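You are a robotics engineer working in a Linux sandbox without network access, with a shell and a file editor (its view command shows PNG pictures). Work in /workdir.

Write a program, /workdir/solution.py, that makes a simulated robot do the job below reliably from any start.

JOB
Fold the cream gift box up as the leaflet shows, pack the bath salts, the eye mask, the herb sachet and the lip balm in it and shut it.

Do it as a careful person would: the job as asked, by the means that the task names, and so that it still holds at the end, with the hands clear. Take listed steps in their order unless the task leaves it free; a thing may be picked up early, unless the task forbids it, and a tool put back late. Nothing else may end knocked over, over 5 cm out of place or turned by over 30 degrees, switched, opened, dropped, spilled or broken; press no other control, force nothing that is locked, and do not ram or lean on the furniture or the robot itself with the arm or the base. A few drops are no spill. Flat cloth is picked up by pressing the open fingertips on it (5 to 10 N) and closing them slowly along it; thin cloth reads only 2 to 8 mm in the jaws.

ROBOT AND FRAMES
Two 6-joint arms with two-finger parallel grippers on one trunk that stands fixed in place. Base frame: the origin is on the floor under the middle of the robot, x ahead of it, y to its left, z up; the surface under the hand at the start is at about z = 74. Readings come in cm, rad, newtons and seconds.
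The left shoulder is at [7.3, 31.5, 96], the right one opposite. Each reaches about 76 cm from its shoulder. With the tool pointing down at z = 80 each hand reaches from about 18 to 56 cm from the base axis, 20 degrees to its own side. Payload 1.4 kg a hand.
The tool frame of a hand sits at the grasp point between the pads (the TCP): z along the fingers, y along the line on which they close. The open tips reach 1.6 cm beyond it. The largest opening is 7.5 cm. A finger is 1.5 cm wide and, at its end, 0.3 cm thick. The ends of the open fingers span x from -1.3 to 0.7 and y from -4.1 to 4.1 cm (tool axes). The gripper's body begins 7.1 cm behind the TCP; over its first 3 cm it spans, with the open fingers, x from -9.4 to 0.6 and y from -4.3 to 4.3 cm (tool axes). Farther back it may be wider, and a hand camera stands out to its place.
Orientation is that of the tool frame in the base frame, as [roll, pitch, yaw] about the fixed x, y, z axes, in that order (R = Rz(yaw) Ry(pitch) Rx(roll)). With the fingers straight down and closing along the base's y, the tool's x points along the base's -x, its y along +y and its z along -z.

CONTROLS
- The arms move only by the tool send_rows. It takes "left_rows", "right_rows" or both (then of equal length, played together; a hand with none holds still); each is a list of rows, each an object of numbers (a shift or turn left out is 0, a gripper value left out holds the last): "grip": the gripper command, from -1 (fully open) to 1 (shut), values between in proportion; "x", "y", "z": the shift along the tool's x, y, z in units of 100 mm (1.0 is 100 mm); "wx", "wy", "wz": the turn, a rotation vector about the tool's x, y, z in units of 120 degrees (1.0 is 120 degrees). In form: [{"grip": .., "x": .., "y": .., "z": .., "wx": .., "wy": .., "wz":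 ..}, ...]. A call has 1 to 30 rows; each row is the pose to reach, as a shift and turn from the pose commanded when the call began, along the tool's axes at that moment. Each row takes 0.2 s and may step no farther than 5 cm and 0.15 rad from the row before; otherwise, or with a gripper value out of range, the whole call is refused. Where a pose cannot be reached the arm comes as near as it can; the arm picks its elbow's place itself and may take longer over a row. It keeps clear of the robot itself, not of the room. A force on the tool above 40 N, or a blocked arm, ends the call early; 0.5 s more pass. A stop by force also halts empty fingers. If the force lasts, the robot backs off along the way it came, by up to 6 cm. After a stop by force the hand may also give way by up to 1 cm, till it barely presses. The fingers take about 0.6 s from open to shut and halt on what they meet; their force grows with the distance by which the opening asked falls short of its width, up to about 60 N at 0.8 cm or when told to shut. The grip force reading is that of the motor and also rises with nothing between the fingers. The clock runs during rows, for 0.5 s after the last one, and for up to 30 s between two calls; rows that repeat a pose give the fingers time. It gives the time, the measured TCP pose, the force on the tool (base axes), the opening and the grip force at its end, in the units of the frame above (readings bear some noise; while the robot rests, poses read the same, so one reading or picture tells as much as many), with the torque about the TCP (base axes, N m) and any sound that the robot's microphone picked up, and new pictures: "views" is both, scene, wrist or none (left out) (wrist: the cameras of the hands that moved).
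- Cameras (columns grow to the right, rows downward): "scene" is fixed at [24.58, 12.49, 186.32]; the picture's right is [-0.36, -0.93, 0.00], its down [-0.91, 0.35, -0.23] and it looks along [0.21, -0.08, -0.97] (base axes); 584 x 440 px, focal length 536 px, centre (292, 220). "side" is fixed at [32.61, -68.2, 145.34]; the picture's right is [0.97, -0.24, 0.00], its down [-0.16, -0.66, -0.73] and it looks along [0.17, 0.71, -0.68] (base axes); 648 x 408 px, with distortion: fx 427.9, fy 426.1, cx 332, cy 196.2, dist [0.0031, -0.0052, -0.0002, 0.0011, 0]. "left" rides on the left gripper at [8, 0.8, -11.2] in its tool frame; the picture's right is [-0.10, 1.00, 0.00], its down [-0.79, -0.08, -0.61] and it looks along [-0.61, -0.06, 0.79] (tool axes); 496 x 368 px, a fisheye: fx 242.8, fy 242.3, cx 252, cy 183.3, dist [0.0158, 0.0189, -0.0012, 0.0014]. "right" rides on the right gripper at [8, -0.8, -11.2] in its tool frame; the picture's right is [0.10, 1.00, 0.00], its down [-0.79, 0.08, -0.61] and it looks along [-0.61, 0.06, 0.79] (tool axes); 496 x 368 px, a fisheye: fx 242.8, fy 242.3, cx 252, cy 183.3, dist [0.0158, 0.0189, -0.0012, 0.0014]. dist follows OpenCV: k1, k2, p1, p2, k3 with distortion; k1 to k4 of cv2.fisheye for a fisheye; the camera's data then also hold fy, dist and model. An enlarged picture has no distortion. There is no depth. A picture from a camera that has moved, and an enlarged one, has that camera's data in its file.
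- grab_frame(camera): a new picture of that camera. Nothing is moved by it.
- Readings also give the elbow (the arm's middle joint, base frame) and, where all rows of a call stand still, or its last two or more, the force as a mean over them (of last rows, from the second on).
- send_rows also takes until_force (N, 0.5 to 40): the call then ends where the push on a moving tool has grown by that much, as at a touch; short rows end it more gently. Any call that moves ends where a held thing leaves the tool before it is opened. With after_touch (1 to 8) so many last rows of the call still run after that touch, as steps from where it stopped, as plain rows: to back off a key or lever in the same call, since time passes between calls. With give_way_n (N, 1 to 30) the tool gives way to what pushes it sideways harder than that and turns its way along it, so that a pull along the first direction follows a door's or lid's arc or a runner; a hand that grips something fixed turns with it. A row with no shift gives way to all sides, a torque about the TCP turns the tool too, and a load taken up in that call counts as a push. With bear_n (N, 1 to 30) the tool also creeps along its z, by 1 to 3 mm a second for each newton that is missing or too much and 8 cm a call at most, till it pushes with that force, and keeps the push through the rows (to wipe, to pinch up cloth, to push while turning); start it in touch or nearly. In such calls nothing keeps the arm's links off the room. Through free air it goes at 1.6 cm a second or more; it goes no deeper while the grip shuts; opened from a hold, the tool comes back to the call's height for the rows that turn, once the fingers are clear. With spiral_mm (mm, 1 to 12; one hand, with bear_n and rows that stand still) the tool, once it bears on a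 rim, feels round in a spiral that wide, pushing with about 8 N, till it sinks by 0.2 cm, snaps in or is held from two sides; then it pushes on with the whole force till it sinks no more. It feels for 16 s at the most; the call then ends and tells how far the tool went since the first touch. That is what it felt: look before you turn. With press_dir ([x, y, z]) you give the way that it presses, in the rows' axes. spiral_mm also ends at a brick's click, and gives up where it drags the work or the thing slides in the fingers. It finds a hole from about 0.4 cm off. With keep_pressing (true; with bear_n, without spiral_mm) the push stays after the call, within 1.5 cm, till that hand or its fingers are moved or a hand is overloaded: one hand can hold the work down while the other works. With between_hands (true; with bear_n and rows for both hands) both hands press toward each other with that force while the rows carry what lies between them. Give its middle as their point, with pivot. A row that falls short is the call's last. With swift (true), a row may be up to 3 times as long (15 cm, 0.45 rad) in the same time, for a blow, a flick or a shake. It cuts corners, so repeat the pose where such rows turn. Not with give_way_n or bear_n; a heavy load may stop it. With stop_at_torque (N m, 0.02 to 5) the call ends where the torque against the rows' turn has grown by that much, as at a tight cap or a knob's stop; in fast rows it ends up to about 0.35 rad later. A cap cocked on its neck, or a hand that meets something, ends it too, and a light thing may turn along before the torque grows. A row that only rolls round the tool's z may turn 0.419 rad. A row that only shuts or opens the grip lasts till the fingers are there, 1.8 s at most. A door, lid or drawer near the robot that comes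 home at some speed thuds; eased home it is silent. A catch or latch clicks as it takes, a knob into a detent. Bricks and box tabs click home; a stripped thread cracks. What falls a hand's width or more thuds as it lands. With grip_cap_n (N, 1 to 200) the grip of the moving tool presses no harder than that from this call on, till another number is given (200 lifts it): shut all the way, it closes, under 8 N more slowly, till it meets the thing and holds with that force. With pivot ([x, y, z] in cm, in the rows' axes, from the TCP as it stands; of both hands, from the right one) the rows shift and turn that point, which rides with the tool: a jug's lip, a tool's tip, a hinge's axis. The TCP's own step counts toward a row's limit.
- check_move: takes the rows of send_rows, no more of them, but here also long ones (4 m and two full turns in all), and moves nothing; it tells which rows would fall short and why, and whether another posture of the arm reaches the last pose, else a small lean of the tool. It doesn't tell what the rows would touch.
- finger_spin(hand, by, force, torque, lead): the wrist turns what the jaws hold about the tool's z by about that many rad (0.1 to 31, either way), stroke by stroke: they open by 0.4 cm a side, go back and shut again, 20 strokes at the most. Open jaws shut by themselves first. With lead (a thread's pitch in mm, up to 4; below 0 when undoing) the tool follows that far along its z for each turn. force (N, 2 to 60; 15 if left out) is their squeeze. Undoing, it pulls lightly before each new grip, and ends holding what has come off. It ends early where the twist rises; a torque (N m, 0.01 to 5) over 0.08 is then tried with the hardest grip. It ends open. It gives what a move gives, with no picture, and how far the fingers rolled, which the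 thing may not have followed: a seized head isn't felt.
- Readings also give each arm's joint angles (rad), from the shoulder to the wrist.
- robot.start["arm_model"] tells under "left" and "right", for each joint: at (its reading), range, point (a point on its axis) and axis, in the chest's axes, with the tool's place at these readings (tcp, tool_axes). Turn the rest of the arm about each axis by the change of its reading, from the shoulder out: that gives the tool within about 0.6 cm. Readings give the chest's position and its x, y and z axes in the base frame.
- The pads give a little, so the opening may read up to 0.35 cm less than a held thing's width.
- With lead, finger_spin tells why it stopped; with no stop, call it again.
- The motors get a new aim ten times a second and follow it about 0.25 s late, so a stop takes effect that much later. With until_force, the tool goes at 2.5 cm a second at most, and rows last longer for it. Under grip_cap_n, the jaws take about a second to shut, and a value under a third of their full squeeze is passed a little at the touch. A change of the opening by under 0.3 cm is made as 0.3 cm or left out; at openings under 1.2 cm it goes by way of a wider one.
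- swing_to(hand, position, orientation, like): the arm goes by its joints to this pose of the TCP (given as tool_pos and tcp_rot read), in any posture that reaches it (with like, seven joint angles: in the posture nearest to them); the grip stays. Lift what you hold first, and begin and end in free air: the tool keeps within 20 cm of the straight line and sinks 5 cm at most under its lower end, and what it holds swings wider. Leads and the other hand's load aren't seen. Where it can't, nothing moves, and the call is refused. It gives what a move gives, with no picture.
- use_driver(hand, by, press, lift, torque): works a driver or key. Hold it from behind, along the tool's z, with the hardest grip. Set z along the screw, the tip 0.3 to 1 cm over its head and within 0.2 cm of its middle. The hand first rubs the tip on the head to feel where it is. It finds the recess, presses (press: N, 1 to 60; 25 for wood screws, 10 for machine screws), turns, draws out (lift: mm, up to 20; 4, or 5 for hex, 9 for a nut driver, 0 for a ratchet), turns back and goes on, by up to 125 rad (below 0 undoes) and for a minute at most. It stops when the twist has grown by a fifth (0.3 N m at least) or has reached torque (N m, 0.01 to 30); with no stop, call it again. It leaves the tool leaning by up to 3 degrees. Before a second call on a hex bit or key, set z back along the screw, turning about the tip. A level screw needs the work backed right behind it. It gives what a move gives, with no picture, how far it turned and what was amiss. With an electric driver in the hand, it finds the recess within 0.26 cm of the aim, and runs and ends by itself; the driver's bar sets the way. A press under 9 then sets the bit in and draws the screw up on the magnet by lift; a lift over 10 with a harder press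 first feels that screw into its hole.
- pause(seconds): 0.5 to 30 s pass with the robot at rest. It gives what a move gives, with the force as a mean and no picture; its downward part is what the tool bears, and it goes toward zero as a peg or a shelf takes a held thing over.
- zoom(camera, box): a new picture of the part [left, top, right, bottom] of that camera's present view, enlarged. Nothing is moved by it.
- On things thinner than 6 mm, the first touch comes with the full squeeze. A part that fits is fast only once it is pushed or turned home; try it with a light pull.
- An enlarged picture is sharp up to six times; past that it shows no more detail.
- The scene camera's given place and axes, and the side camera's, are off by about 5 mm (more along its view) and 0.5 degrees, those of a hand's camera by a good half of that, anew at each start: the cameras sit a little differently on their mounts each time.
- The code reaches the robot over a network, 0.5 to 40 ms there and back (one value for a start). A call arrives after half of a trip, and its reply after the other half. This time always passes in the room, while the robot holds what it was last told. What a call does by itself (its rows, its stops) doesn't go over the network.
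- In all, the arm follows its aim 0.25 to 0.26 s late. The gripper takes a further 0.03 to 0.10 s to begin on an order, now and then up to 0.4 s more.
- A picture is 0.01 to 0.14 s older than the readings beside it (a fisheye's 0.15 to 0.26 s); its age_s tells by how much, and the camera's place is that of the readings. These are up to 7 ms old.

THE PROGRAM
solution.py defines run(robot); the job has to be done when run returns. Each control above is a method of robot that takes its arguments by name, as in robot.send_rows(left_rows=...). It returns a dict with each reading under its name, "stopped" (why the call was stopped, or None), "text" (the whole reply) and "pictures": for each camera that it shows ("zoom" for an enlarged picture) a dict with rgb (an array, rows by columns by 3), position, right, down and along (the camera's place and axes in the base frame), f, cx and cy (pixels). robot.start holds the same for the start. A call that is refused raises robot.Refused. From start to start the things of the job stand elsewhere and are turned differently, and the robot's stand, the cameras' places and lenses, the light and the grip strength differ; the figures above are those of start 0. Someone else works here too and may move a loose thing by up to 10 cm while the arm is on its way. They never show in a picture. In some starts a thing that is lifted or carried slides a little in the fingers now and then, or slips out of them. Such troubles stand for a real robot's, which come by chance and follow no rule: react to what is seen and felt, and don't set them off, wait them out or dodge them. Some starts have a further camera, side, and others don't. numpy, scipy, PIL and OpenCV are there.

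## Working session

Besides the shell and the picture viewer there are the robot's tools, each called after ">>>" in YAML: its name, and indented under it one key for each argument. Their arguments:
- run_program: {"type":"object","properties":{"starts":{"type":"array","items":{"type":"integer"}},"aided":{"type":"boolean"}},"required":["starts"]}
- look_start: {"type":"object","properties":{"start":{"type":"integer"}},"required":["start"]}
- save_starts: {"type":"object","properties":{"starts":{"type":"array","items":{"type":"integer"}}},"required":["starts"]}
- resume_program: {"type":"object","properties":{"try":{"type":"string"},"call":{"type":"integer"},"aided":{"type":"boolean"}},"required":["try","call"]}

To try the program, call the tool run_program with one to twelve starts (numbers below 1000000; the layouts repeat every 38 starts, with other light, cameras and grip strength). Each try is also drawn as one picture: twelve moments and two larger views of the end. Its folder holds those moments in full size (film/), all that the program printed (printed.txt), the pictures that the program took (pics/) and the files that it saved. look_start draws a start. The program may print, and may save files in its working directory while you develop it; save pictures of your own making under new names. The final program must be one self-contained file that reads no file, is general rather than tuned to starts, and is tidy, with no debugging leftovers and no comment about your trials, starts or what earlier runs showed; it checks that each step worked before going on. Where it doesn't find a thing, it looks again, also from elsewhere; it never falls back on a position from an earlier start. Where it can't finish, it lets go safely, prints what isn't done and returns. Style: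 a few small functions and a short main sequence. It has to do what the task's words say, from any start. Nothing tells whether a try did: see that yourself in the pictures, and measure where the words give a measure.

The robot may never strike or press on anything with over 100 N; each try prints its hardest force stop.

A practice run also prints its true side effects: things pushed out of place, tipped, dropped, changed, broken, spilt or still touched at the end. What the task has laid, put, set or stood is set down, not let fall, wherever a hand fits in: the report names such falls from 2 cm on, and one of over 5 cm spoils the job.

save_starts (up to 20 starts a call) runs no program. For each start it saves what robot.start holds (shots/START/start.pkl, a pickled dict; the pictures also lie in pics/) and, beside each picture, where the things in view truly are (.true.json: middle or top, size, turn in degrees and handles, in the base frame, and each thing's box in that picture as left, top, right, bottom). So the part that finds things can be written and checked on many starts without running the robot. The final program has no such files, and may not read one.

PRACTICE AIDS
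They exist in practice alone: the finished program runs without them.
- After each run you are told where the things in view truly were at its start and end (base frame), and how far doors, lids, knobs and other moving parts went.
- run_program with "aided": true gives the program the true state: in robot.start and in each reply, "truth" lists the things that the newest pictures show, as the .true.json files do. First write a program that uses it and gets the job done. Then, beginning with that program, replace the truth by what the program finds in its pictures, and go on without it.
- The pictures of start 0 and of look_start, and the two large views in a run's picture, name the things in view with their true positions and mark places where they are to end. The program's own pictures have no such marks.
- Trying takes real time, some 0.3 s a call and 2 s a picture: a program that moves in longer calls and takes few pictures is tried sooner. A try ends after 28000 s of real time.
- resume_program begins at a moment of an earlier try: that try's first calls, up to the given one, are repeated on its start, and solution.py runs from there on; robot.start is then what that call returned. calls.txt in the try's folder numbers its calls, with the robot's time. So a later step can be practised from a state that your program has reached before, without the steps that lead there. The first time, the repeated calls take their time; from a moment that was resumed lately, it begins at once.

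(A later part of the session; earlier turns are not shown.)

```bash
cd /workdir && ls runs | tail -14 && cat src/pack.py
```

```text
107_start531
107_start533
108_start535
108_start536
108_start540
108_start542
108_start543
108_start546
108_start548
108_start549
108_start556
108_start563
108_start570
108_start577


# ---------------------------------------------------------------- packing

BERTHS = list(product((-3.7, 3.7), (-2.8, 3.1)))
INSIDE = np.array([[-8.5, -7.05], [8.5, 7.4]])
GIFT_GRIP = 8.0
SPARE = 2.6         # the jaws open by so much more than a gift's width
THINNEST = 1.3      # jaws that are closer hold no gift
CARRY_HEIGHT = TABLE + 9.0
GRASPS = [((pitch / 35) ** 2 + (roll / 8) ** 2, (camera, pitch, roll))
          for camera, pitch, roll in product((1, -1), (0, 15, 30, 42, -15), (0, 9, -9))]


def grasp(camera, pitch, roll):
    """The hand's pose in a gift's own frame, with the jaws across its width."""
    R = turn(UP, 90 - 90 * camera) @ turn([1, 0, 0], roll) @ turn([0, 1, 0], pitch) @ frame(-UP, [1, 0, 0])
    return rigid(R, R @ [0.5, 0, 0.5])


def berth_pose(name, berth, way, pitch, roll):
    """A gift in the box; it may be set down on one edge first."""
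    R = turn(UP, way) @ turn([1, 0, 0], roll) @ turn([0, 1, 0], pitch)
    return rigid(R, [*berth, CARD + np.abs(R[2]) @ GIFTS[name].size / 2])


def reach_cost(work, arm, pose, width):
    """For fingers that go down among the gifts."""
    if joint_margin(arm.hand, pose) < 0.06:
        return np.inf
    return awkward(work, arm.hand, joints_for(arm.hand, shifted(pose, 3.5 * UP)), width, work.panels({}))[0]


def plan_packing(work, name, berth):
    """The cost, the arm, its grasp and the gift's pose in the box."""
    width, options = GIFTS[name].size[1], []
    for arm, (cost, option) in product(work.arms, GRASPS):
        cost += reach_cost(work, arm, placed(work.gifts[name]) @ grasp(*option), OPEN)
        options += [(cost + (pitch / 10) ** 2 + (roll / 15) ** 2, (arm, grasp(*option), berth_pose(name, berth, way, pitch, roll)))
                    for way, pitch, roll in product((0, 180), (0, -10, 10), (0, -12, 12)) if cost < UNFIT]

    def cost(option, budget):
        pose = option[2] @ option[1]
        return stroke_cost(work, option[0], [Step(pose, width + 1, {}), Step(shifted(pose, 7 * UP), width + 1, {})], ("floor",))[0]

    best, lowest = cheapest(options, cost)
    return (lowest, *(best or (None,) * 3))


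def next_gift(work, names):
    """The plan for the first of these gifts; the berths are shared out so that the others get in, too."""
    free = [berth for berth in BERTHS if berth not in work.packed.values()]
    plans = {pair: plan_packing(work, *pair) for pair in product(names, free)}
    berths = min(permutations(free), key=lambda berths: sum(min(plans[pair][0], 20 + 10 * (pair[0] == names[0])) for pair in zip(names, berths)))
    return (*plans[names[0], berths[0]], names[0], berths[0])


def finger_room(gifts, pose, opening):
    """The least gap between the fingertips and the gifts, seen from above."""
    tips = carry(pose, plane((0.6, -0.6, -1.8), np.array([-1, 1]) * (opening / 2 + 0.2), 0).reshape(-1, 3))
    return min((np.abs(carry(inverse(placed(place)), tips)) - np.divide(GIFTS[name].size, 2))[:, :2].max(1).min()
               for name, place in gifts.items())


def roomiest(gifts, pose, width):
    """That gap at its best, and how far the hand shifts along its jaws for it; a neighbour may lie close."""
    rooms = {aside: finger_room(gifts, pose @ rigid(np.eye(3), [0, aside, 0]), min(width + SPARE, OPEN)) for aside in np.linspace(-1.1, 1.1, 23)}
    aside = max(rooms, key=lambda aside: min(rooms[aside], 1.0) - abs(aside) / 100)
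    return rooms[aside], aside


def handy(work, name):
    room, _ = roomiest(work.gifts, placed(work.gifts[name]) @ grasp(1, 0, 0), GIFTS[name].size[1])
    return room > 0.3 and grasp_cost(work, work.gifts[name]) < 2.5


def grasp_cost(work, place):
    return min(cost + reach_cost(work, arm, placed(place) @ grasp(*option), OPEN) for arm, (cost, option) in product(work.arms, GRASPS))


def plan_fetching(work, name):
    """The cost, where on the board a far or hemmed-in gift is best put, the arm and its grasp. That may be by the ends, or askew."""
    def crowded(place):
        return sum(5 * max(0.0, 7 - np.linalg.norm((other - place)[:2])) for other in work.gifts.values() if other is not here)

    def cost(option, budget):
        reach = max(reach_cost(work, option[0], placed(place) @ option[1], OPEN) for place in (here, there))
        return reach if reach > budget else reach + penalty(roomiest(work.gifts, placed(here) @ option[1], option[2])[0], 0.2, 0.6)

    here = work.gifts[name]
    there = min((np.array([*carry(work.board, [0, y, 0])[:2], *here[2:]]) for y in range(-11, 12, 2)),
                key=lambda place: grasp_cost(work, place) + crowded(place) + abs(np.linalg.norm(place - here) - 6) / 8)
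    options = product(work.arms, (90, 0, 12, -12, 24, -24), (1, -1), (15, 30, 42, 51, 58, 64, -20, -33), (0, 7, -7), (0, 1, -1))
    best, lowest = cheapest([((pitch / 35) ** 2 + (roll / 8) ** 2 + abs(aside) + (skew / 20) ** 2 * (skew < 90),
                              (arm, rigid(turn(UP, skew), [0, 0, 0.1]) @ shifted(grasp(camera, pitch, roll), [aside, 0, 0]), GIFTS[name].size[skew < 90]))
                             for arm, skew, camera, pitch, roll, aside in options], cost)
    return (lowest, name, there, *(best or (None,) * 3))


def draw_nearer(work, names):
    cost, name, there, arm, held, width = min((plan_fetching(work, name) for name in names), key=lambda plan: plan[0])
    if cost > UNFIT:
        raise Trouble(f"the {name} is out of reach")
    if pick(work, arm, name, held, width):
        set_down(work, arm, placed(there) @ held, 3.5)
        work.gifts[name] = there
        see_gift(work, hand_view(work, arm), name)


def come_over(work, arm, name, held, width):
    """Brings the open hand over a gift, following it if it has been moved. Tells whether it is there."""
    park(work, arm.partner)
    for _ in range(3):
        if reach_cost(work, arm, placed(work.gifts[name]) @ held, OPEN) > UNFIT:
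            break
        travel(work, arm, shifted(placed(work.gifts[name]) @ held, 3.5 * UP), min(width + SPARE, OPEN))
        view = hand_view(work, arm)
        if see_gift(work, view, name) < 1.5:
            see_gifts(work, view, [other for other, place in work.gifts.items() if 0 < np.linalg.norm((place - work.gifts[name])[:2]) < 10])
            return True
    return False


def pick(work, arm, name, held, width):
    """Takes a gift up, unless a finger lands on something. Tells whether it is in the hand."""
    if not come_over(work, arm, name, held, width):
        return False
    pose = placed(work.gifts[name]) @ held
    pose = pose @ rigid(np.eye(3), [0, roomiest(work.gifts, pose, width)[1], 0])
    arm.move(shifted(pose, 2.5 * UP), pace=1.0)
    arm.settle(0.12)
    arm.move(pose, pace=0.6)
    gripped = arm.lack[2] > -0.9
    if gripped:
        arm.settle(0.25)
        arm.grip(0, hold=4, squeeze=GIFT_GRIP)
        gripped = THINNEST < arm.width < width + 0.6
        if not gripped:
            arm.grip(min(arm.width + 1.0, OPEN))
    work.carried = (arm, pose) if gripped else None
    arm.shift(3.5 * UP, pace=1.2)
    return still_held(work, arm)


def still_held(work, arm):
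    if arm.width < THINNEST:
        work.carried = None
    return bool(work.carried)


def put_in(work, arm, name, held, target):
    """Carries a gift into the box, following the box if it has been moved."""
    with suppress(Trouble):
        arm.move(arm.goal @ rigid(np.eye(3), (CARRY_HEIGHT - arm.goal[2, 3]) / arm.goal[2, 2] * UP), pace=1.5)
    for _ in range(3):
        travel(work, arm, at_height(work.belief.box @ target @ held, CARRY_HEIGHT))
        view = hand_view(work, arm)
        if not still_held(work, arm):
            return
        if locate(work, [box_view(work), view]) < 2:
            return set_down(work, arm, work.belief.box @ target @ find_in_hand(view, name, held), 7.5)
    raise Trouble("the box doesn't stay in its place")


def pack_gift(work, arm, held, target, name):
    if pick(work, arm, name, held, GIFTS[name].size[1]):
        put_in(work, arm, name, held, target)
        view = hand_view(work, arm)
        locate(work, [box_view(work), view])
        see_gift(work, view, name)
        if room_beside(work, name) < -0.5:
            seek_gifts(work, [name])


def room_beside(work, name):
    """The least gap between a gift and the box's walls; negative if it isn't within them."""
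    corners = carry(inverse(work.belief.box) @ placed(work.gifts[name]), CORNERS * GIFTS[name].size)[:, :2]
    return min((corners - INSIDE[0]).min(), (INSIDE[1] - corners).min())


def pack(work):
    let_go(work)
    for attempt in range(14):
        left = [name for name in GIFTS if name not in work.packed]
        near = [name for name in left if handy(work, name)]
        if not left:
            return
        if not near:
            draw_nearer(work, left)
            continue
        arm, held, target, name, berth = with_room(work, FOR_PACKING, lambda: next_gift(work, near))
        pack_gift(work, arm, held, target, name)
        if room_beside(work, name) > -0.5:
            work.packed[name] = berth
    raise Trouble("the gifts don't get into the box")


# ---------------------------------------------------------------- shutting

FRONT = ("front", "top", "inner", "front ear+", "front ear-")
BACK = ("back", "lid", "flap", "back ear+", "back ear-")
AJAR, NEARLY_SHUT, SHUT = 68, 82, 95    # the lid's angle while its flap is bent in, once that is behind the front wall, at the end
TUCKED = 113        # bent so far, the flap passes behind the front wall
SPRUNG_OPEN = {"back": 48, "lid": 48, "flap": 62}
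LID_DOWN = {"back": 88, "lid": 94, "flap": 86}


def lowering_steps(now, spot, pitch, camera):
    """Shut fingers push on the lid close to the hinge: the wings clear the ears only once the back wall is upright.
    A lid that lies too low for that is first raised by its far end."""
    slope, steps = now["back"] + now["lid"], []
    stops = [(now["back"], now["lid"], min(slope - 120, -25), 2.9, 0)]
    if slope < 56:
        stops = [(now["back"], now["lid"], -56, 13.5, 0), (32, 30, -56, 12, 0.5), (38, 34, -50, 2.2, 2)]
    stops += [(back, max(lid, now["lid"]), roll, 2.9, load) for back, lid, roll, load in
              ((58, 42, -32, 3.5), (91, 50, -25, 5), (91, 56, -25, 5.3)) if back > min(now["back"] + 10, 80)]
    for back, lid, roll, lever, load in stages(*stops, by=4):
        angles = {"back": back, "lid": lid}
        panel = folded(angles)["lid"]
        steps.append(Step(rigid(rolled(roll, pitch, camera), carry(panel, [spot, 12.8 + lever, -0.05])), 0.0, angles, panel[:3, :3], load))
    return [steps[0]._replace(pose=shifted(steps[0].pose, steps[0].axes @ [0, 2, -2])), *steps]


def behind_wall(spot, pitch, camera):
    return rigid(rolled(-28, pitch, camera), [spot, 8.2, 3.7])


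def before_wall(spot, pitch, camera):
    return rigid(rolled(32, pitch, camera), [spot, -8.1, 3.3])


def astride(lid, flap, lever, load, spot, pitch, camera):
    """Open jaws over the lid's edge: one fingertip lies on the lid, the other where the tuck flap is at that angle,
    so far from its crease. The jaws stay too far apart to pinch the lid."""
    panels, square = folded({"back": 87, "lid": lid, "flap": flap}), {"back": 87, "lid": lid, "flap": 90}
    upper = carry(panels["lid"], [spot, min(21.6 + 0.9 * lever, 24.2), 0])
    lower = carry(panels["flap"], [spot, 27.6 + lever, 0])
    _, y, z = upper - lower
    pose = rigid(rolled(np.degrees(np.arctan2(z, y)), pitch, camera), (upper + lower) / 2)
    return Step(pose, np.hypot(y, z), square, folded(square)["flap"][:3, :3], load)


def choose_tucking(work, arm, steps=(), others=()):
    def cost(option, budget):
        keys = [astride(*row, *option) for row in ((AJAR, 32, 4.2, 0), (NEARLY_SHUT, TUCKED, 2.9, 4), (SHUT, 12, 3.6, 0))]
        keys += [Step(before_wall(*option), 0.0, {}), Step(shifted(keys[0].pose, [0, 2.5, 4.5]), OPEN, {})]
        return stroke_cost(work, arm, keys, ("flap", "lid", *FRONT), others)[0]

    across = steps[0].pose[0, 3] if steps else 0
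    return cheapest([((pitch / (22 if pitch * camera > 0 else 16)) ** 2 + abs(spot - across) / 3, (spot, pitch, camera))
                     for spot, pitch, camera in product((0, -2, 2), (0, -12, 12, -24, 24), (1, -1))], cost)


def plan_shutting(work):
    """The cost, the arm that raises the lid, its option, and that of the other one."""
    def keys(option):
        steps = lowering_steps(work.belief.angles, *option)
        return [*steps[:2], *steps[::-3], Step(behind_wall(*option), 0.0, {"back": 87, "lid": AJAR})]

    options = [((pitch / 25) ** 2 + abs(spot) / 5, (spot, pitch, camera)) for spot, pitch, camera in product((0, -2, 2), (0, 12, -12, 24, -24), (1, -1))]
    return share_out(work, options, keys, BACK, choose_tucking)


def swing_lid_over(work, arm, option, stop):
    """The other hand stands before the front wall: till the lid can be pressed downward, the box would slide off."""
    stand_back(work, arm)
    travel(work, arm.partner, work.belief.box @ shifted(stop, [0, -1.8, 0]), 0)
    aim(work, arm.partner)
    arm.partner.move(work.belief.box @ stop, pace=0.4)
    travel(work, arm, work.belief.box @ lowering_steps(work.belief.angles, *option)[0].pose, 0)
    aim(work, arm)
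    work.expected = dict(SPRUNG_OPEN)
    if not sweep(work, arm, lowering_steps(work.belief.angles, *option), stuck=2.0):
        raise Trouble("the lid catches on the walls")
    arm.follow([arm.wanted] * 3, push=work.turned([0, -1.5, -6]))


def take_lid_over(work, arm, option, stop):
    """The hand from the front wall comes round onto the lid, and the other one goes behind the back wall."""
    hold = astride(AJAR, 32, 4.2, 0, *option)
    arm.shift(work.turned([0, -3.5, 1]), pace=1.2)
    arm.move(*[work.belief.box @ shifted(hold.pose, [0, *by]) for by in ((-5.5, 0.5), (-3, 6.5), (2.5, 5.5))], pace=1.5)
    arm.grip(hold.width, hold=1)
    arm.move(*[work.belief.box @ shifted(hold.pose, [0, *by]) for by in ((2.5, 4), (1, 2), (0, 0))], pace=0.6, push=-1.0 * UP)
    work.note(arm, hold, arm.force)
    arm.partner.move(*[work.belief.box @ shifted(stop, [0, *by]) for by in ((0, 4), (2, 2.5), (2, 0))], pace=0.6)
    for name in ("back", "lid"):
        work.belief.assume(name, hold.angles[name], 2.0)
    aim(work, arm)
    arm.partner.move(work.belief.box @ stop, pace=0.4, push=work.turned([0, -1, 0]))


def tuck_in(work, arm, option):
    """The jaws bend the tuck flap in, take it down behind the front wall and let it spring against that.
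    Tells whether it went in."""
    rest, deep = work.belief.angles["flap"], TUCKED + 6 * work.caution
    rows = stages((AJAR, rest - 24, 2.9, 0), (AJAR, rest, 2.9, 0), (AJAR, deep - 15, 2.9, 3.8), (AJAR, deep, 2.9, 4), by=13)
    sweep(work, arm, [astride(*row, *option) for row in rows + stages(rows[-1], (NEARLY_SHUT, deep, 2.9, 3.5), by=4)])
    tucked = arm.lack[2] > -1.1
    lid = NEARLY_SHUT if tucked else AJAR
    sweep(work, arm, [astride(lid, *row, *option)._replace(squeeze=-3) for row in ((95, 2.0, 1), (60, 1.0, 0), (15, 0.6, 0), (3, 3.6, 0))])
    return tucked


def press_lid(work, arm, option):
    """Presses the lid down, and gives its crease time to settle. Tells by the hand's height whether it has gone home."""
    home = astride(SHUT, 12, 3.6, 0, *option)
    for force in (6, 10, 14):
        arm.move(work.belief.box @ home.pose, pace=0.5, push=-force * UP, hold=2)
        work.note(arm, home, arm.force)
        sunk = arm.lack[2] > -0.3 - force / 28
        if sunk:
            break
    work.robot.pause(seconds=2 * CREEP)
    arm.press(0 * UP)
    arm.shift(4 * UP, pace=0.7)
    return sunk


def lid_is_down(work):
    """Whether the box has a shut one's outline, and its lid hides the gifts."""
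    withdraw(work)
    view, belief = box_view(work), work.belief
    before = belief.x.copy(), belief.P.copy()
    for name, angle in LID_DOWN.items():
        belief.assume(name, angle, 1.0)
    belief.doubt("box", [1.0, 1.0, 0, 0.04])
    lid = plane(np.arange(-6, 6.1, 0.5), np.arange(-5, 6.1, 0.5), 5.0)
    if locate(work, [view], 0.7) < 5 and view.at(view.cream, carry(belief.box, lid)).mean() > 0.7:
        work.expected = {}
        return True
    (belief.x, belief.P), work.expected = before, dict(SPRUNG_OPEN)
    return False


def shut(work):
    square_ears(work)
    arm, raising, tucking = with_room(work, FOR_SHUTTING, partial(plan_shutting, work))
    swing_lid_over(work, arm, raising, before_wall(*tucking))
    take_lid_over(work, arm.partner, tucking, behind_wall(*raising))
    with suppress(Trouble):
        if tuck_in(work, arm.partner, tucking):
            press_lid(work, arm.partner, tucking)
    if not lid_is_down(work):
        raise Trouble("the tuck flap doesn't get behind the front wall")


def press_home(work):
    if work.belief.angles["lid"] < NEARLY_SHUT:
        shut(work)
    option, cost, arm = min(((*choose_tucking(work, arm), arm) for arm in work.arms), key=lambda plan: plan[1])
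    if cost > UNFIT:
        raise Trouble("no hand reaches the lid")
    travel(work, arm, work.belief.box @ astride(AJAR, 25, 3.8, 0, *option).pose, OPEN)
    aim(work, arm)
    if not (press_lid(work, arm, option) and lid_is_down(work)):
        raise Trouble("the lid doesn't go home")
```

```bash
cd /workdir && cat src/arm.py
```

```text
# ---------------------------------------------------------------- moving the soft arms

STIFFNESS = np.array([80.0, 80.0, 80.0, 20.0, 10.0, 10.0]) * 100      # N cm for a radian
FLEX = 0.08                                                           # unread give, as a share of the read one
DRAG_UP = np.array([5.0, 13.0, 12.0, 10.0, 9.0, 7.0]) / 1000          # how far a moving joint trails its aim
DRAG_DOWN = np.array([5.0, 20.0, 12.0, 12.0, 9.0, 7.0]) / 1000
OPEN = 7.5
FULL_SQUEEZE = 200


class Trouble(Exception):
    pass


def in_short_steps(last, steps):
    """The same aims and openings, with more in between where a row would be too long."""
    short = []
    for aim, width in steps:
        far, angle = apart(last, aim)
        n = int(max(far / 4.6, angle / 0.145)) + 1
        short, last = short + [(between(last, aim, k / n), width) for k in range(1, n + 1)], aim
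    return short


class Arm:
    """Moves a hand through true poses, allowing for its joints' offsets, friction and softness."""

    def __init__(self, robot, hand, belief):
        self.robot, self.hand, self.belief, self.partner, self.clicks = robot, hand, belief, None, 0
        self.read(robot.start)
        self.rest(self.read_pose)

    def read(self, reply):
        R = Rotation.from_euler("xyz", reply[self.hand + "_tcp_rot"]).as_matrix()
        self.read_pose = rigid(R, reply[self.hand + "_tool_pos"] + TIP * R[:, 2])
        self.width, self.force = reply[self.hand + "_width"], np.array(reply[self.hand + "_force"])
        self.clicks += reply.get("heard", "").count("click")

    def rest(self, aim):
        """Starts afresh from where the hand is."""
        self.aim, self.lead, self.push = aim, np.zeros(6), np.zeros(6)
        self.wanted = self.q

    def relax(self):
        """After a call that ended early the robot's aim isn't known; this sets it to where the hand is."""
        self.rest(self.read_pose)
        R = self.aim[:3, :3]
        with suppress(self.robot.Refused):
            self.read(self.robot.swing_to(hand=self.hand, position=(self.aim[:3, 3] - TIP * R[:, 2]).tolist(),
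                                          orientation=Rotation.from_matrix(R).as_euler("xyz").tolist()))

    def resume(self, reply):
        """A stop of the other arm has taken this one's push off, too."""
        self.read(reply)
        aim, self.aim = self.aim, self.read_pose
        if np.any(self.push):
            self.play([(between(self.aim, aim, part), None) for part in (0.4, 0.7, 1.0)])
        else:
            self.rest(self.aim)

    @property
    def q(self):
        q = joints_for(self.hand, self.read_pose)
        return q - FLEX * (joints_for(self.hand, self.aim) - q - self.lead)

    def true_pose(self, q):
        return forward(self.hand, q + self.belief[self.hand])[0]

    @property
    def pose(self):
        return self.true_pose(self.q)

    @property
    def goal(self):
        return self.true_pose(self.wanted)

    @property
    def lack(self):
        return self.goal[:3, 3] - self.pose[:3, 3]

    def joints(self, pose):
        return joints_for(self.hand, pose) - self.belief[self.hand]

    def line(self, *poses, pace=2.5):
        """Joint readings along straight lines through the poses, pace cm a row."""
        path, start = [], self.goal
        for pose in poses:
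            far, angle = apart(start, pose)
            n = int(max(far / pace, angle / min(0.11, 0.07 * pace))) + 1
            path += [self.joints(between(start, pose, k / n)) for k in range(1, n + 1)]
            start = pose
        return path

    def script(self, path, push=(0, 0, 0), width=None, hold=0):
        """Aims and openings that play a path while the push on the fingertips (N) goes over to the one given."""
        if np.any((path < JOINT_LOW - 0.03) | (path > JOINT_HIGH + 0.03)):
            raise Trouble(f"the {self.hand} arm can't reach that far")
        aims, pushes = [], np.linspace(self.push, np.pad(push, (0, 6 - len(push))), len(path) + 1)[1:]
        for q, force in zip(path, pushes):
            self.lead = np.clip(self.lead + 6 * (q - self.wanted), np.minimum(self.lead, -DRAG_DOWN),
                                np.maximum(self.lead, DRAG_UP))
            self.wanted, self.push = q, force
            q = q + self.lead + force @ jacobian(self.hand, q) * (1 + FLEX) / STIFFNESS
            aims.append(forward(self.hand, np.clip(q, JOINT_LOW + 0.01, JOINT_HIGH - 0.01))[0])
        widths = [None] * len(aims) if width is None else np.linspace(*np.resize(width, 2), len(aims) + 1)[1:]
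        steps = list(zip(aims, widths))
        return steps + steps[-1:] * hold

    def row(self, aim, width):
        to_tcp = rigid(np.eye(3), -TIP * UP)
        step = inverse(self.aim @ to_tcp) @ aim @ to_tcp
        numbers = [*step[:3, 3] / 10, *np.degrees(rotvec(step[:3, :3])) / 120]
        row = dict(zip(("x", "y", "z", "wx", "wy", "wz"), map(float, numbers)))
        return row if width is None else {**row, "grip": float(1 - 2 * width / OPEN)}

    def play(self, steps, **options):
        """Sends such a script. Where card that slides between the jaws has ended a call, the rest is sent anew."""
        slips = 0
        while steps:
            steps = in_short_steps(self.aim, steps)
            part, steps = steps[:30], steps[30:]
            reply = self.robot.send_rows(**{self.hand + "_rows": [self.row(*step) for step in part]}, **options)
            self.read(reply)
            why = reply["stopped"] or next((why for key, why in reply.items() if "out of reach" in key), None)
            if reply["stopped"]:
                self.partner.resume(reply)
            if not why:
                self.aim = part[-1][0]
            elif "left the tool" in why and slips < 5:
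                done = re.search(r"row (\d+)", why)
                self.aim, steps, slips = self.read_pose, part[int(done[1]) - 1 if done else 0:] + steps, slips + 1
            else:
                missed = np.linalg.norm(self.goal[:3, 3] - self.true_pose(joints_for(self.hand, self.read_pose))[:3, 3])
                self.relax()
                if missed > 1.5:
                    raise Trouble(f"a move was stopped: {why}")
                return

    def follow(self, path, push=(0, 0, 0), width=None, hold=0, squeeze=FULL_SQUEEZE):
        self.play(self.script(path, push, width, hold), **({} if width is None else {"grip_cap_n": squeeze}))

    def move(self, *poses, pace=2.5, **options):
        self.follow(self.line(*poses, pace=pace), **options)

    def shift(self, by, **options):
        self.move(shifted(self.goal, by), **options)

    def settle(self, within=0.1):
        """In free air: takes up what the hand still lacks of its goal."""
        for _ in range(3):
            if np.linalg.norm(self.lack) < within:
                break
            goal, self.wanted = self.wanted, self.q
            self.lead = np.clip(joints_for(self.hand, self.aim) - self.wanted, -2 * DRAG_DOWN, 2 * DRAG_UP)
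            self.follow([goal])

    def grip(self, width, **options):
        self.follow([self.wanted], push=self.push, width=width, **options)

    def press(self, force):
        """Pushes with that force (N) from where the fingertips are."""
        self.wanted, force = self.q, np.pad(force, (0, 6 - len(force)))
        self.lead = np.clip(6 * (force @ jacobian(self.hand, self.wanted)) / STIFFNESS, -DRAG_DOWN, DRAG_UP) * 0.5
        self.follow([self.wanted] * (2 + int(np.linalg.norm(force) / 3)), push=force)
```

```bash
cd /workdir && cat runs/108_start536/printed.txt | tail -20; cat tools/n.py; cat tools/tr.py; grep -n "def set_down" -A22 src/*.py; sed -n 520,665p runs/108_start536/calls.txt | cut -c1-150
```

```text
== survey 0 t=0
== ready 29 t=47
== sides 158 t=236
== ears 262 t=453
== up 318 t=547
== front 411 t=709
== back 453 t=792
== lid 526 t=956
== check 526 t=956
== pack 660 t=1129
== shut 735 t=1242
== home 747 t=1271
"""n.py RUN START FROM TO : compact notes between calls"""
import sys,re,glob
d=glob.glob('/workdir/runs/%03d_start%s'%(int(sys.argv[1]),sys.argv[2]))[0]; a,b=map(int,sys.argv[3:5]); n=0
for l in open(d+'/notes.txt'):
    m=re.match(r' +(?:locate|look|gift|!! text|!!)? *(\d+) ',l) or re.match(r'== \S+ (\d+)',l)
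    if m: n=int(m[1])
    if a<=n<=b and (len(sys.argv)<6 or re.search(sys.argv[5],l)):
        l=re.sub(r'-?\d+\.\d\d+',lambda m:'%.1f'%float(m[0]),l) if 'locate' not in l else l
        l=re.sub(r'\[ +','[',re.sub(r' +\]',']',re.sub(r' +',' ',l.strip()))); l=re.sub(r'(\d)\.(?=[ \]])',r'\1',l); print(re.sub(r'\b0\.(\d)',r'.\1',l).replace('lack ','').replace(' F ',' ')[:190])
"""tr.py RUN START FROM TO names : true angles when they change"""
import sys,glob,pickle,numpy as np
d=glob.glob('/workdir/runs/%03d_start%s'%(int(sys.argv[1]),sys.argv[2]))[0]; a,b=map(int,sys.argv[3:5])
S={'s+':'right side','s-':'left side','fE+':'right front ear','fE-':'left front ear','bE+':'right back ear','bE-':'left back ear','f':'front wall','top':'wall top','inner':'inner wall','b':'back wall','lid':'lid','w+':'right lid wing','w-':'left lid wing','flap':'lid flap'}
last=None;T={}
for r in pickle.load(open(d+'/log.pkl','rb'))['log']:
    T.update({t['name']:t for t in r.get('truth',[])})
    if not a<=r['n']<=b: continue
    v=np.array([T.get('cream gift box '+S[k],{}).get('now',np.nan) for k in sys.argv[5].split(',')])
    if last is None or np.abs(v-last).max()>float(sys.argv[6] if len(sys.argv)>6 else 2):
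        B=T['cream gift box']; print(r['n'],v.round(0),np.round(B['centre'],1),B['yaw'],B.get('tilt',''),'F',r.get('left_force'),r.get('right_force'),r.get('left_width'),r.get('right_width')); last=v
src/plan.py:253:def set_down(work, arm, pose, height):
src/plan.py-254-    """Comes down from that height, sets a gift down, lets go of it and rises again."""
src/plan.py-255-    arm.move(shifted(pose, height * UP), shifted(pose, 3 * UP), pace=1.0)
src/plan.py-256-    arm.settle(0.15)
src/plan.py-257-    arm.move(shifted(pose, 0.8 * UP), pace=0.5)
src/plan.py-258-    arm.settle(0.15)
src/plan.py-259-    arm.move(pose, pace=0.4, push=-1.5 * UP, hold=1)
src/plan.py-260-    arm.press(0 * UP)
src/plan.py-261-    arm.grip(min(arm.width + 1.3, OPEN), hold=1)
src/plan.py-262-    work.carried = None
src/plan.py-263-    arm.shift(height * UP, pace=1.2)
src/plan.py-264-
src/plan.py-265-
src/plan.py-266-def put_back(work):
src/plan.py-267-    """A gift that is still in a hand goes back to where it was taken."""
src/plan.py-268-    if work.carried:
src/plan.py-269-        arm, pose = work.carried
src/plan.py-270-        with suppress(Trouble):
src/plan.py-271-            travel(work, arm, shifted(pose, 3.5 * UP))
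src/plan.py-272-        set_down(work, arm, pose, 3.5)
src/plan.py-273-
src/plan.py-274-
src/plan.py-275-def withdraw(work):
520 944.1 s send_rows
521 945.2 s send_rows
522 946.3 s send_rows
523 946.3 s grab_frame
524 946.3 s zoom
525 955.7 s send_rows
526 955.7 s zoom
527 962.4 s send_rows
528 963.3 s send_rows
529 967.6 s send_rows
530 967.6 s grab_frame
531 969.1 s send_rows
532 969.9 s send_rows
533 970.6 s send_rows
534 971.4 s send_rows
535 972.9 s send_rows
536 976.2 s send_rows
537 977.3 s send_rows
538 978.4 s send_rows
539 982.6 s send_rows
540 982.6 s grab_frame
541 982.6 s zoom
542 984.6 s send_rows
543 985.4 s send_rows
544 986.1 s send_rows
545 986.8 s send_rows
546 988.3 s send_rows
547 989.0 s send_rows
548 989.7 s send_rows
549 990.8 s send_rows
550 991.7 s send_rows
551 992.9 s send_rows
552 994.8 s send_rows
553 994.8 s grab_frame
554 994.8 s zoom
555 1000.0 s send_rows
556 1000.0 s grab_frame
557 1001.5 s send_rows
558 1002.2 s send_rows
559 1003.1 s send_rows
560 1003.8 s send_rows
561 1005.3 s send_rows
562 1006.0 s send_rows
563 1006.7 s send_rows
564 1007.4 s send_rows
565 1010.7 s send_rows
566 1012.2 s send_rows
567 1013.5 s send_rows
568 1018.4 s send_rows
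569 1018.4 s grab_frame
570 1018.4 s zoom
571 1020.5 s send_rows
572 1021.2 s send_rows
573 1021.9 s send_rows
574 1022.6 s send_rows
575 1024.2 s send_rows
576 1024.9 s send_rows
577 1026.0 s send_rows
578 1026.9 s send_rows
579 1028.0 s send_rows
580 1029.9 s send_rows
581 1029.9 s grab_frame
582 1030.0 s zoom
583 1035.5 s send_rows
584 1035.5 s grab_frame
585 1037.0 s send_rows
586 1037.7 s send_rows
587 1038.4 s send_rows
588 1039.2 s send_rows
589 1040.7 s send_rows
590 1041.4 s send_rows
591 1042.1 s send_rows
592 1042.9 s send_rows
593 1046.4 s send_rows
594 1047.5 s send_rows
595 1048.8 s send_rows
596 1053.6 s send_rows
597 1053.6 s grab_frame
598 1053.6 s zoom
599 1055.8 s send_rows
600 1056.5 s send_rows
601 1057.3 s send_rows
602 1058.0 s send_rows
603 1059.5 s send_rows
604 1060.6 s send_rows
605 1061.5 s send_rows
606 1062.4 s send_rows
607 1064.3 s send_rows
608 1064.3 s grab_frame
609 1064.4 s zoom
610 1071.3 s send_rows
611 1071.3 s grab_frame
612 1072.5 s send_rows
613 1073.3 s send_rows
614 1074.0 s send_rows
615 1074.7 s send_rows
616 1076.2 s send_rows
617 1076.9 s send_rows
618 1077.6 s send_rows
619 1078.3 s send_rows
620 1080.6 s send_rows
621 1081.8 s send_rows
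622 1085.1 s send_rows
623 1085.8 s send_rows
624 1086.5 s send_rows
625 1087.2 s send_rows
626 1088.7 s send_rows
627 1089.4 s send_rows
628 1090.1 s send_rows
629 1091.3 s send_rows
630 1092.2 s send_rows
631 1093.3 s send_rows
632 1094.4 s send_rows
633 1094.4 s grab_frame
634 1100.2 s send_rows
635 1100.2 s grab_frame
636 1101.4 s send_rows
637 1102.1 s send_rows
638 1102.8 s send_rows
639 1103.6 s send_rows
640 1105.1 s send_rows
641 1108.2 s send_rows
642 1110.1 s send_rows
643 1111.4 s send_rows
644 1115.8 s send_rows
645 1115.8 s grab_frame
646 1115.8 s zoom
647 1118.0 s send_rows
648 1118.8 s send_rows
649 1119.5 s send_rows
650 1120.2 s send_rows
651 1121.8 s send_rows
652 1122.5 s send_rows
653 1123.2 s send_rows
654 1123.9 s send_rows
655 1125.0 s send_rows
656 1125.9 s send_rows
657 1127.0 s send_rows
658 1128.9 s send_rows
659 1128.9 s grab_frame
660 1129.0 s zoom
661 1135.2 s send_rows
662 1135.2 s zoom
663 1142.0 s send_rows
664 1142.0 s zoom
665 1142.0 s grab_frame
```

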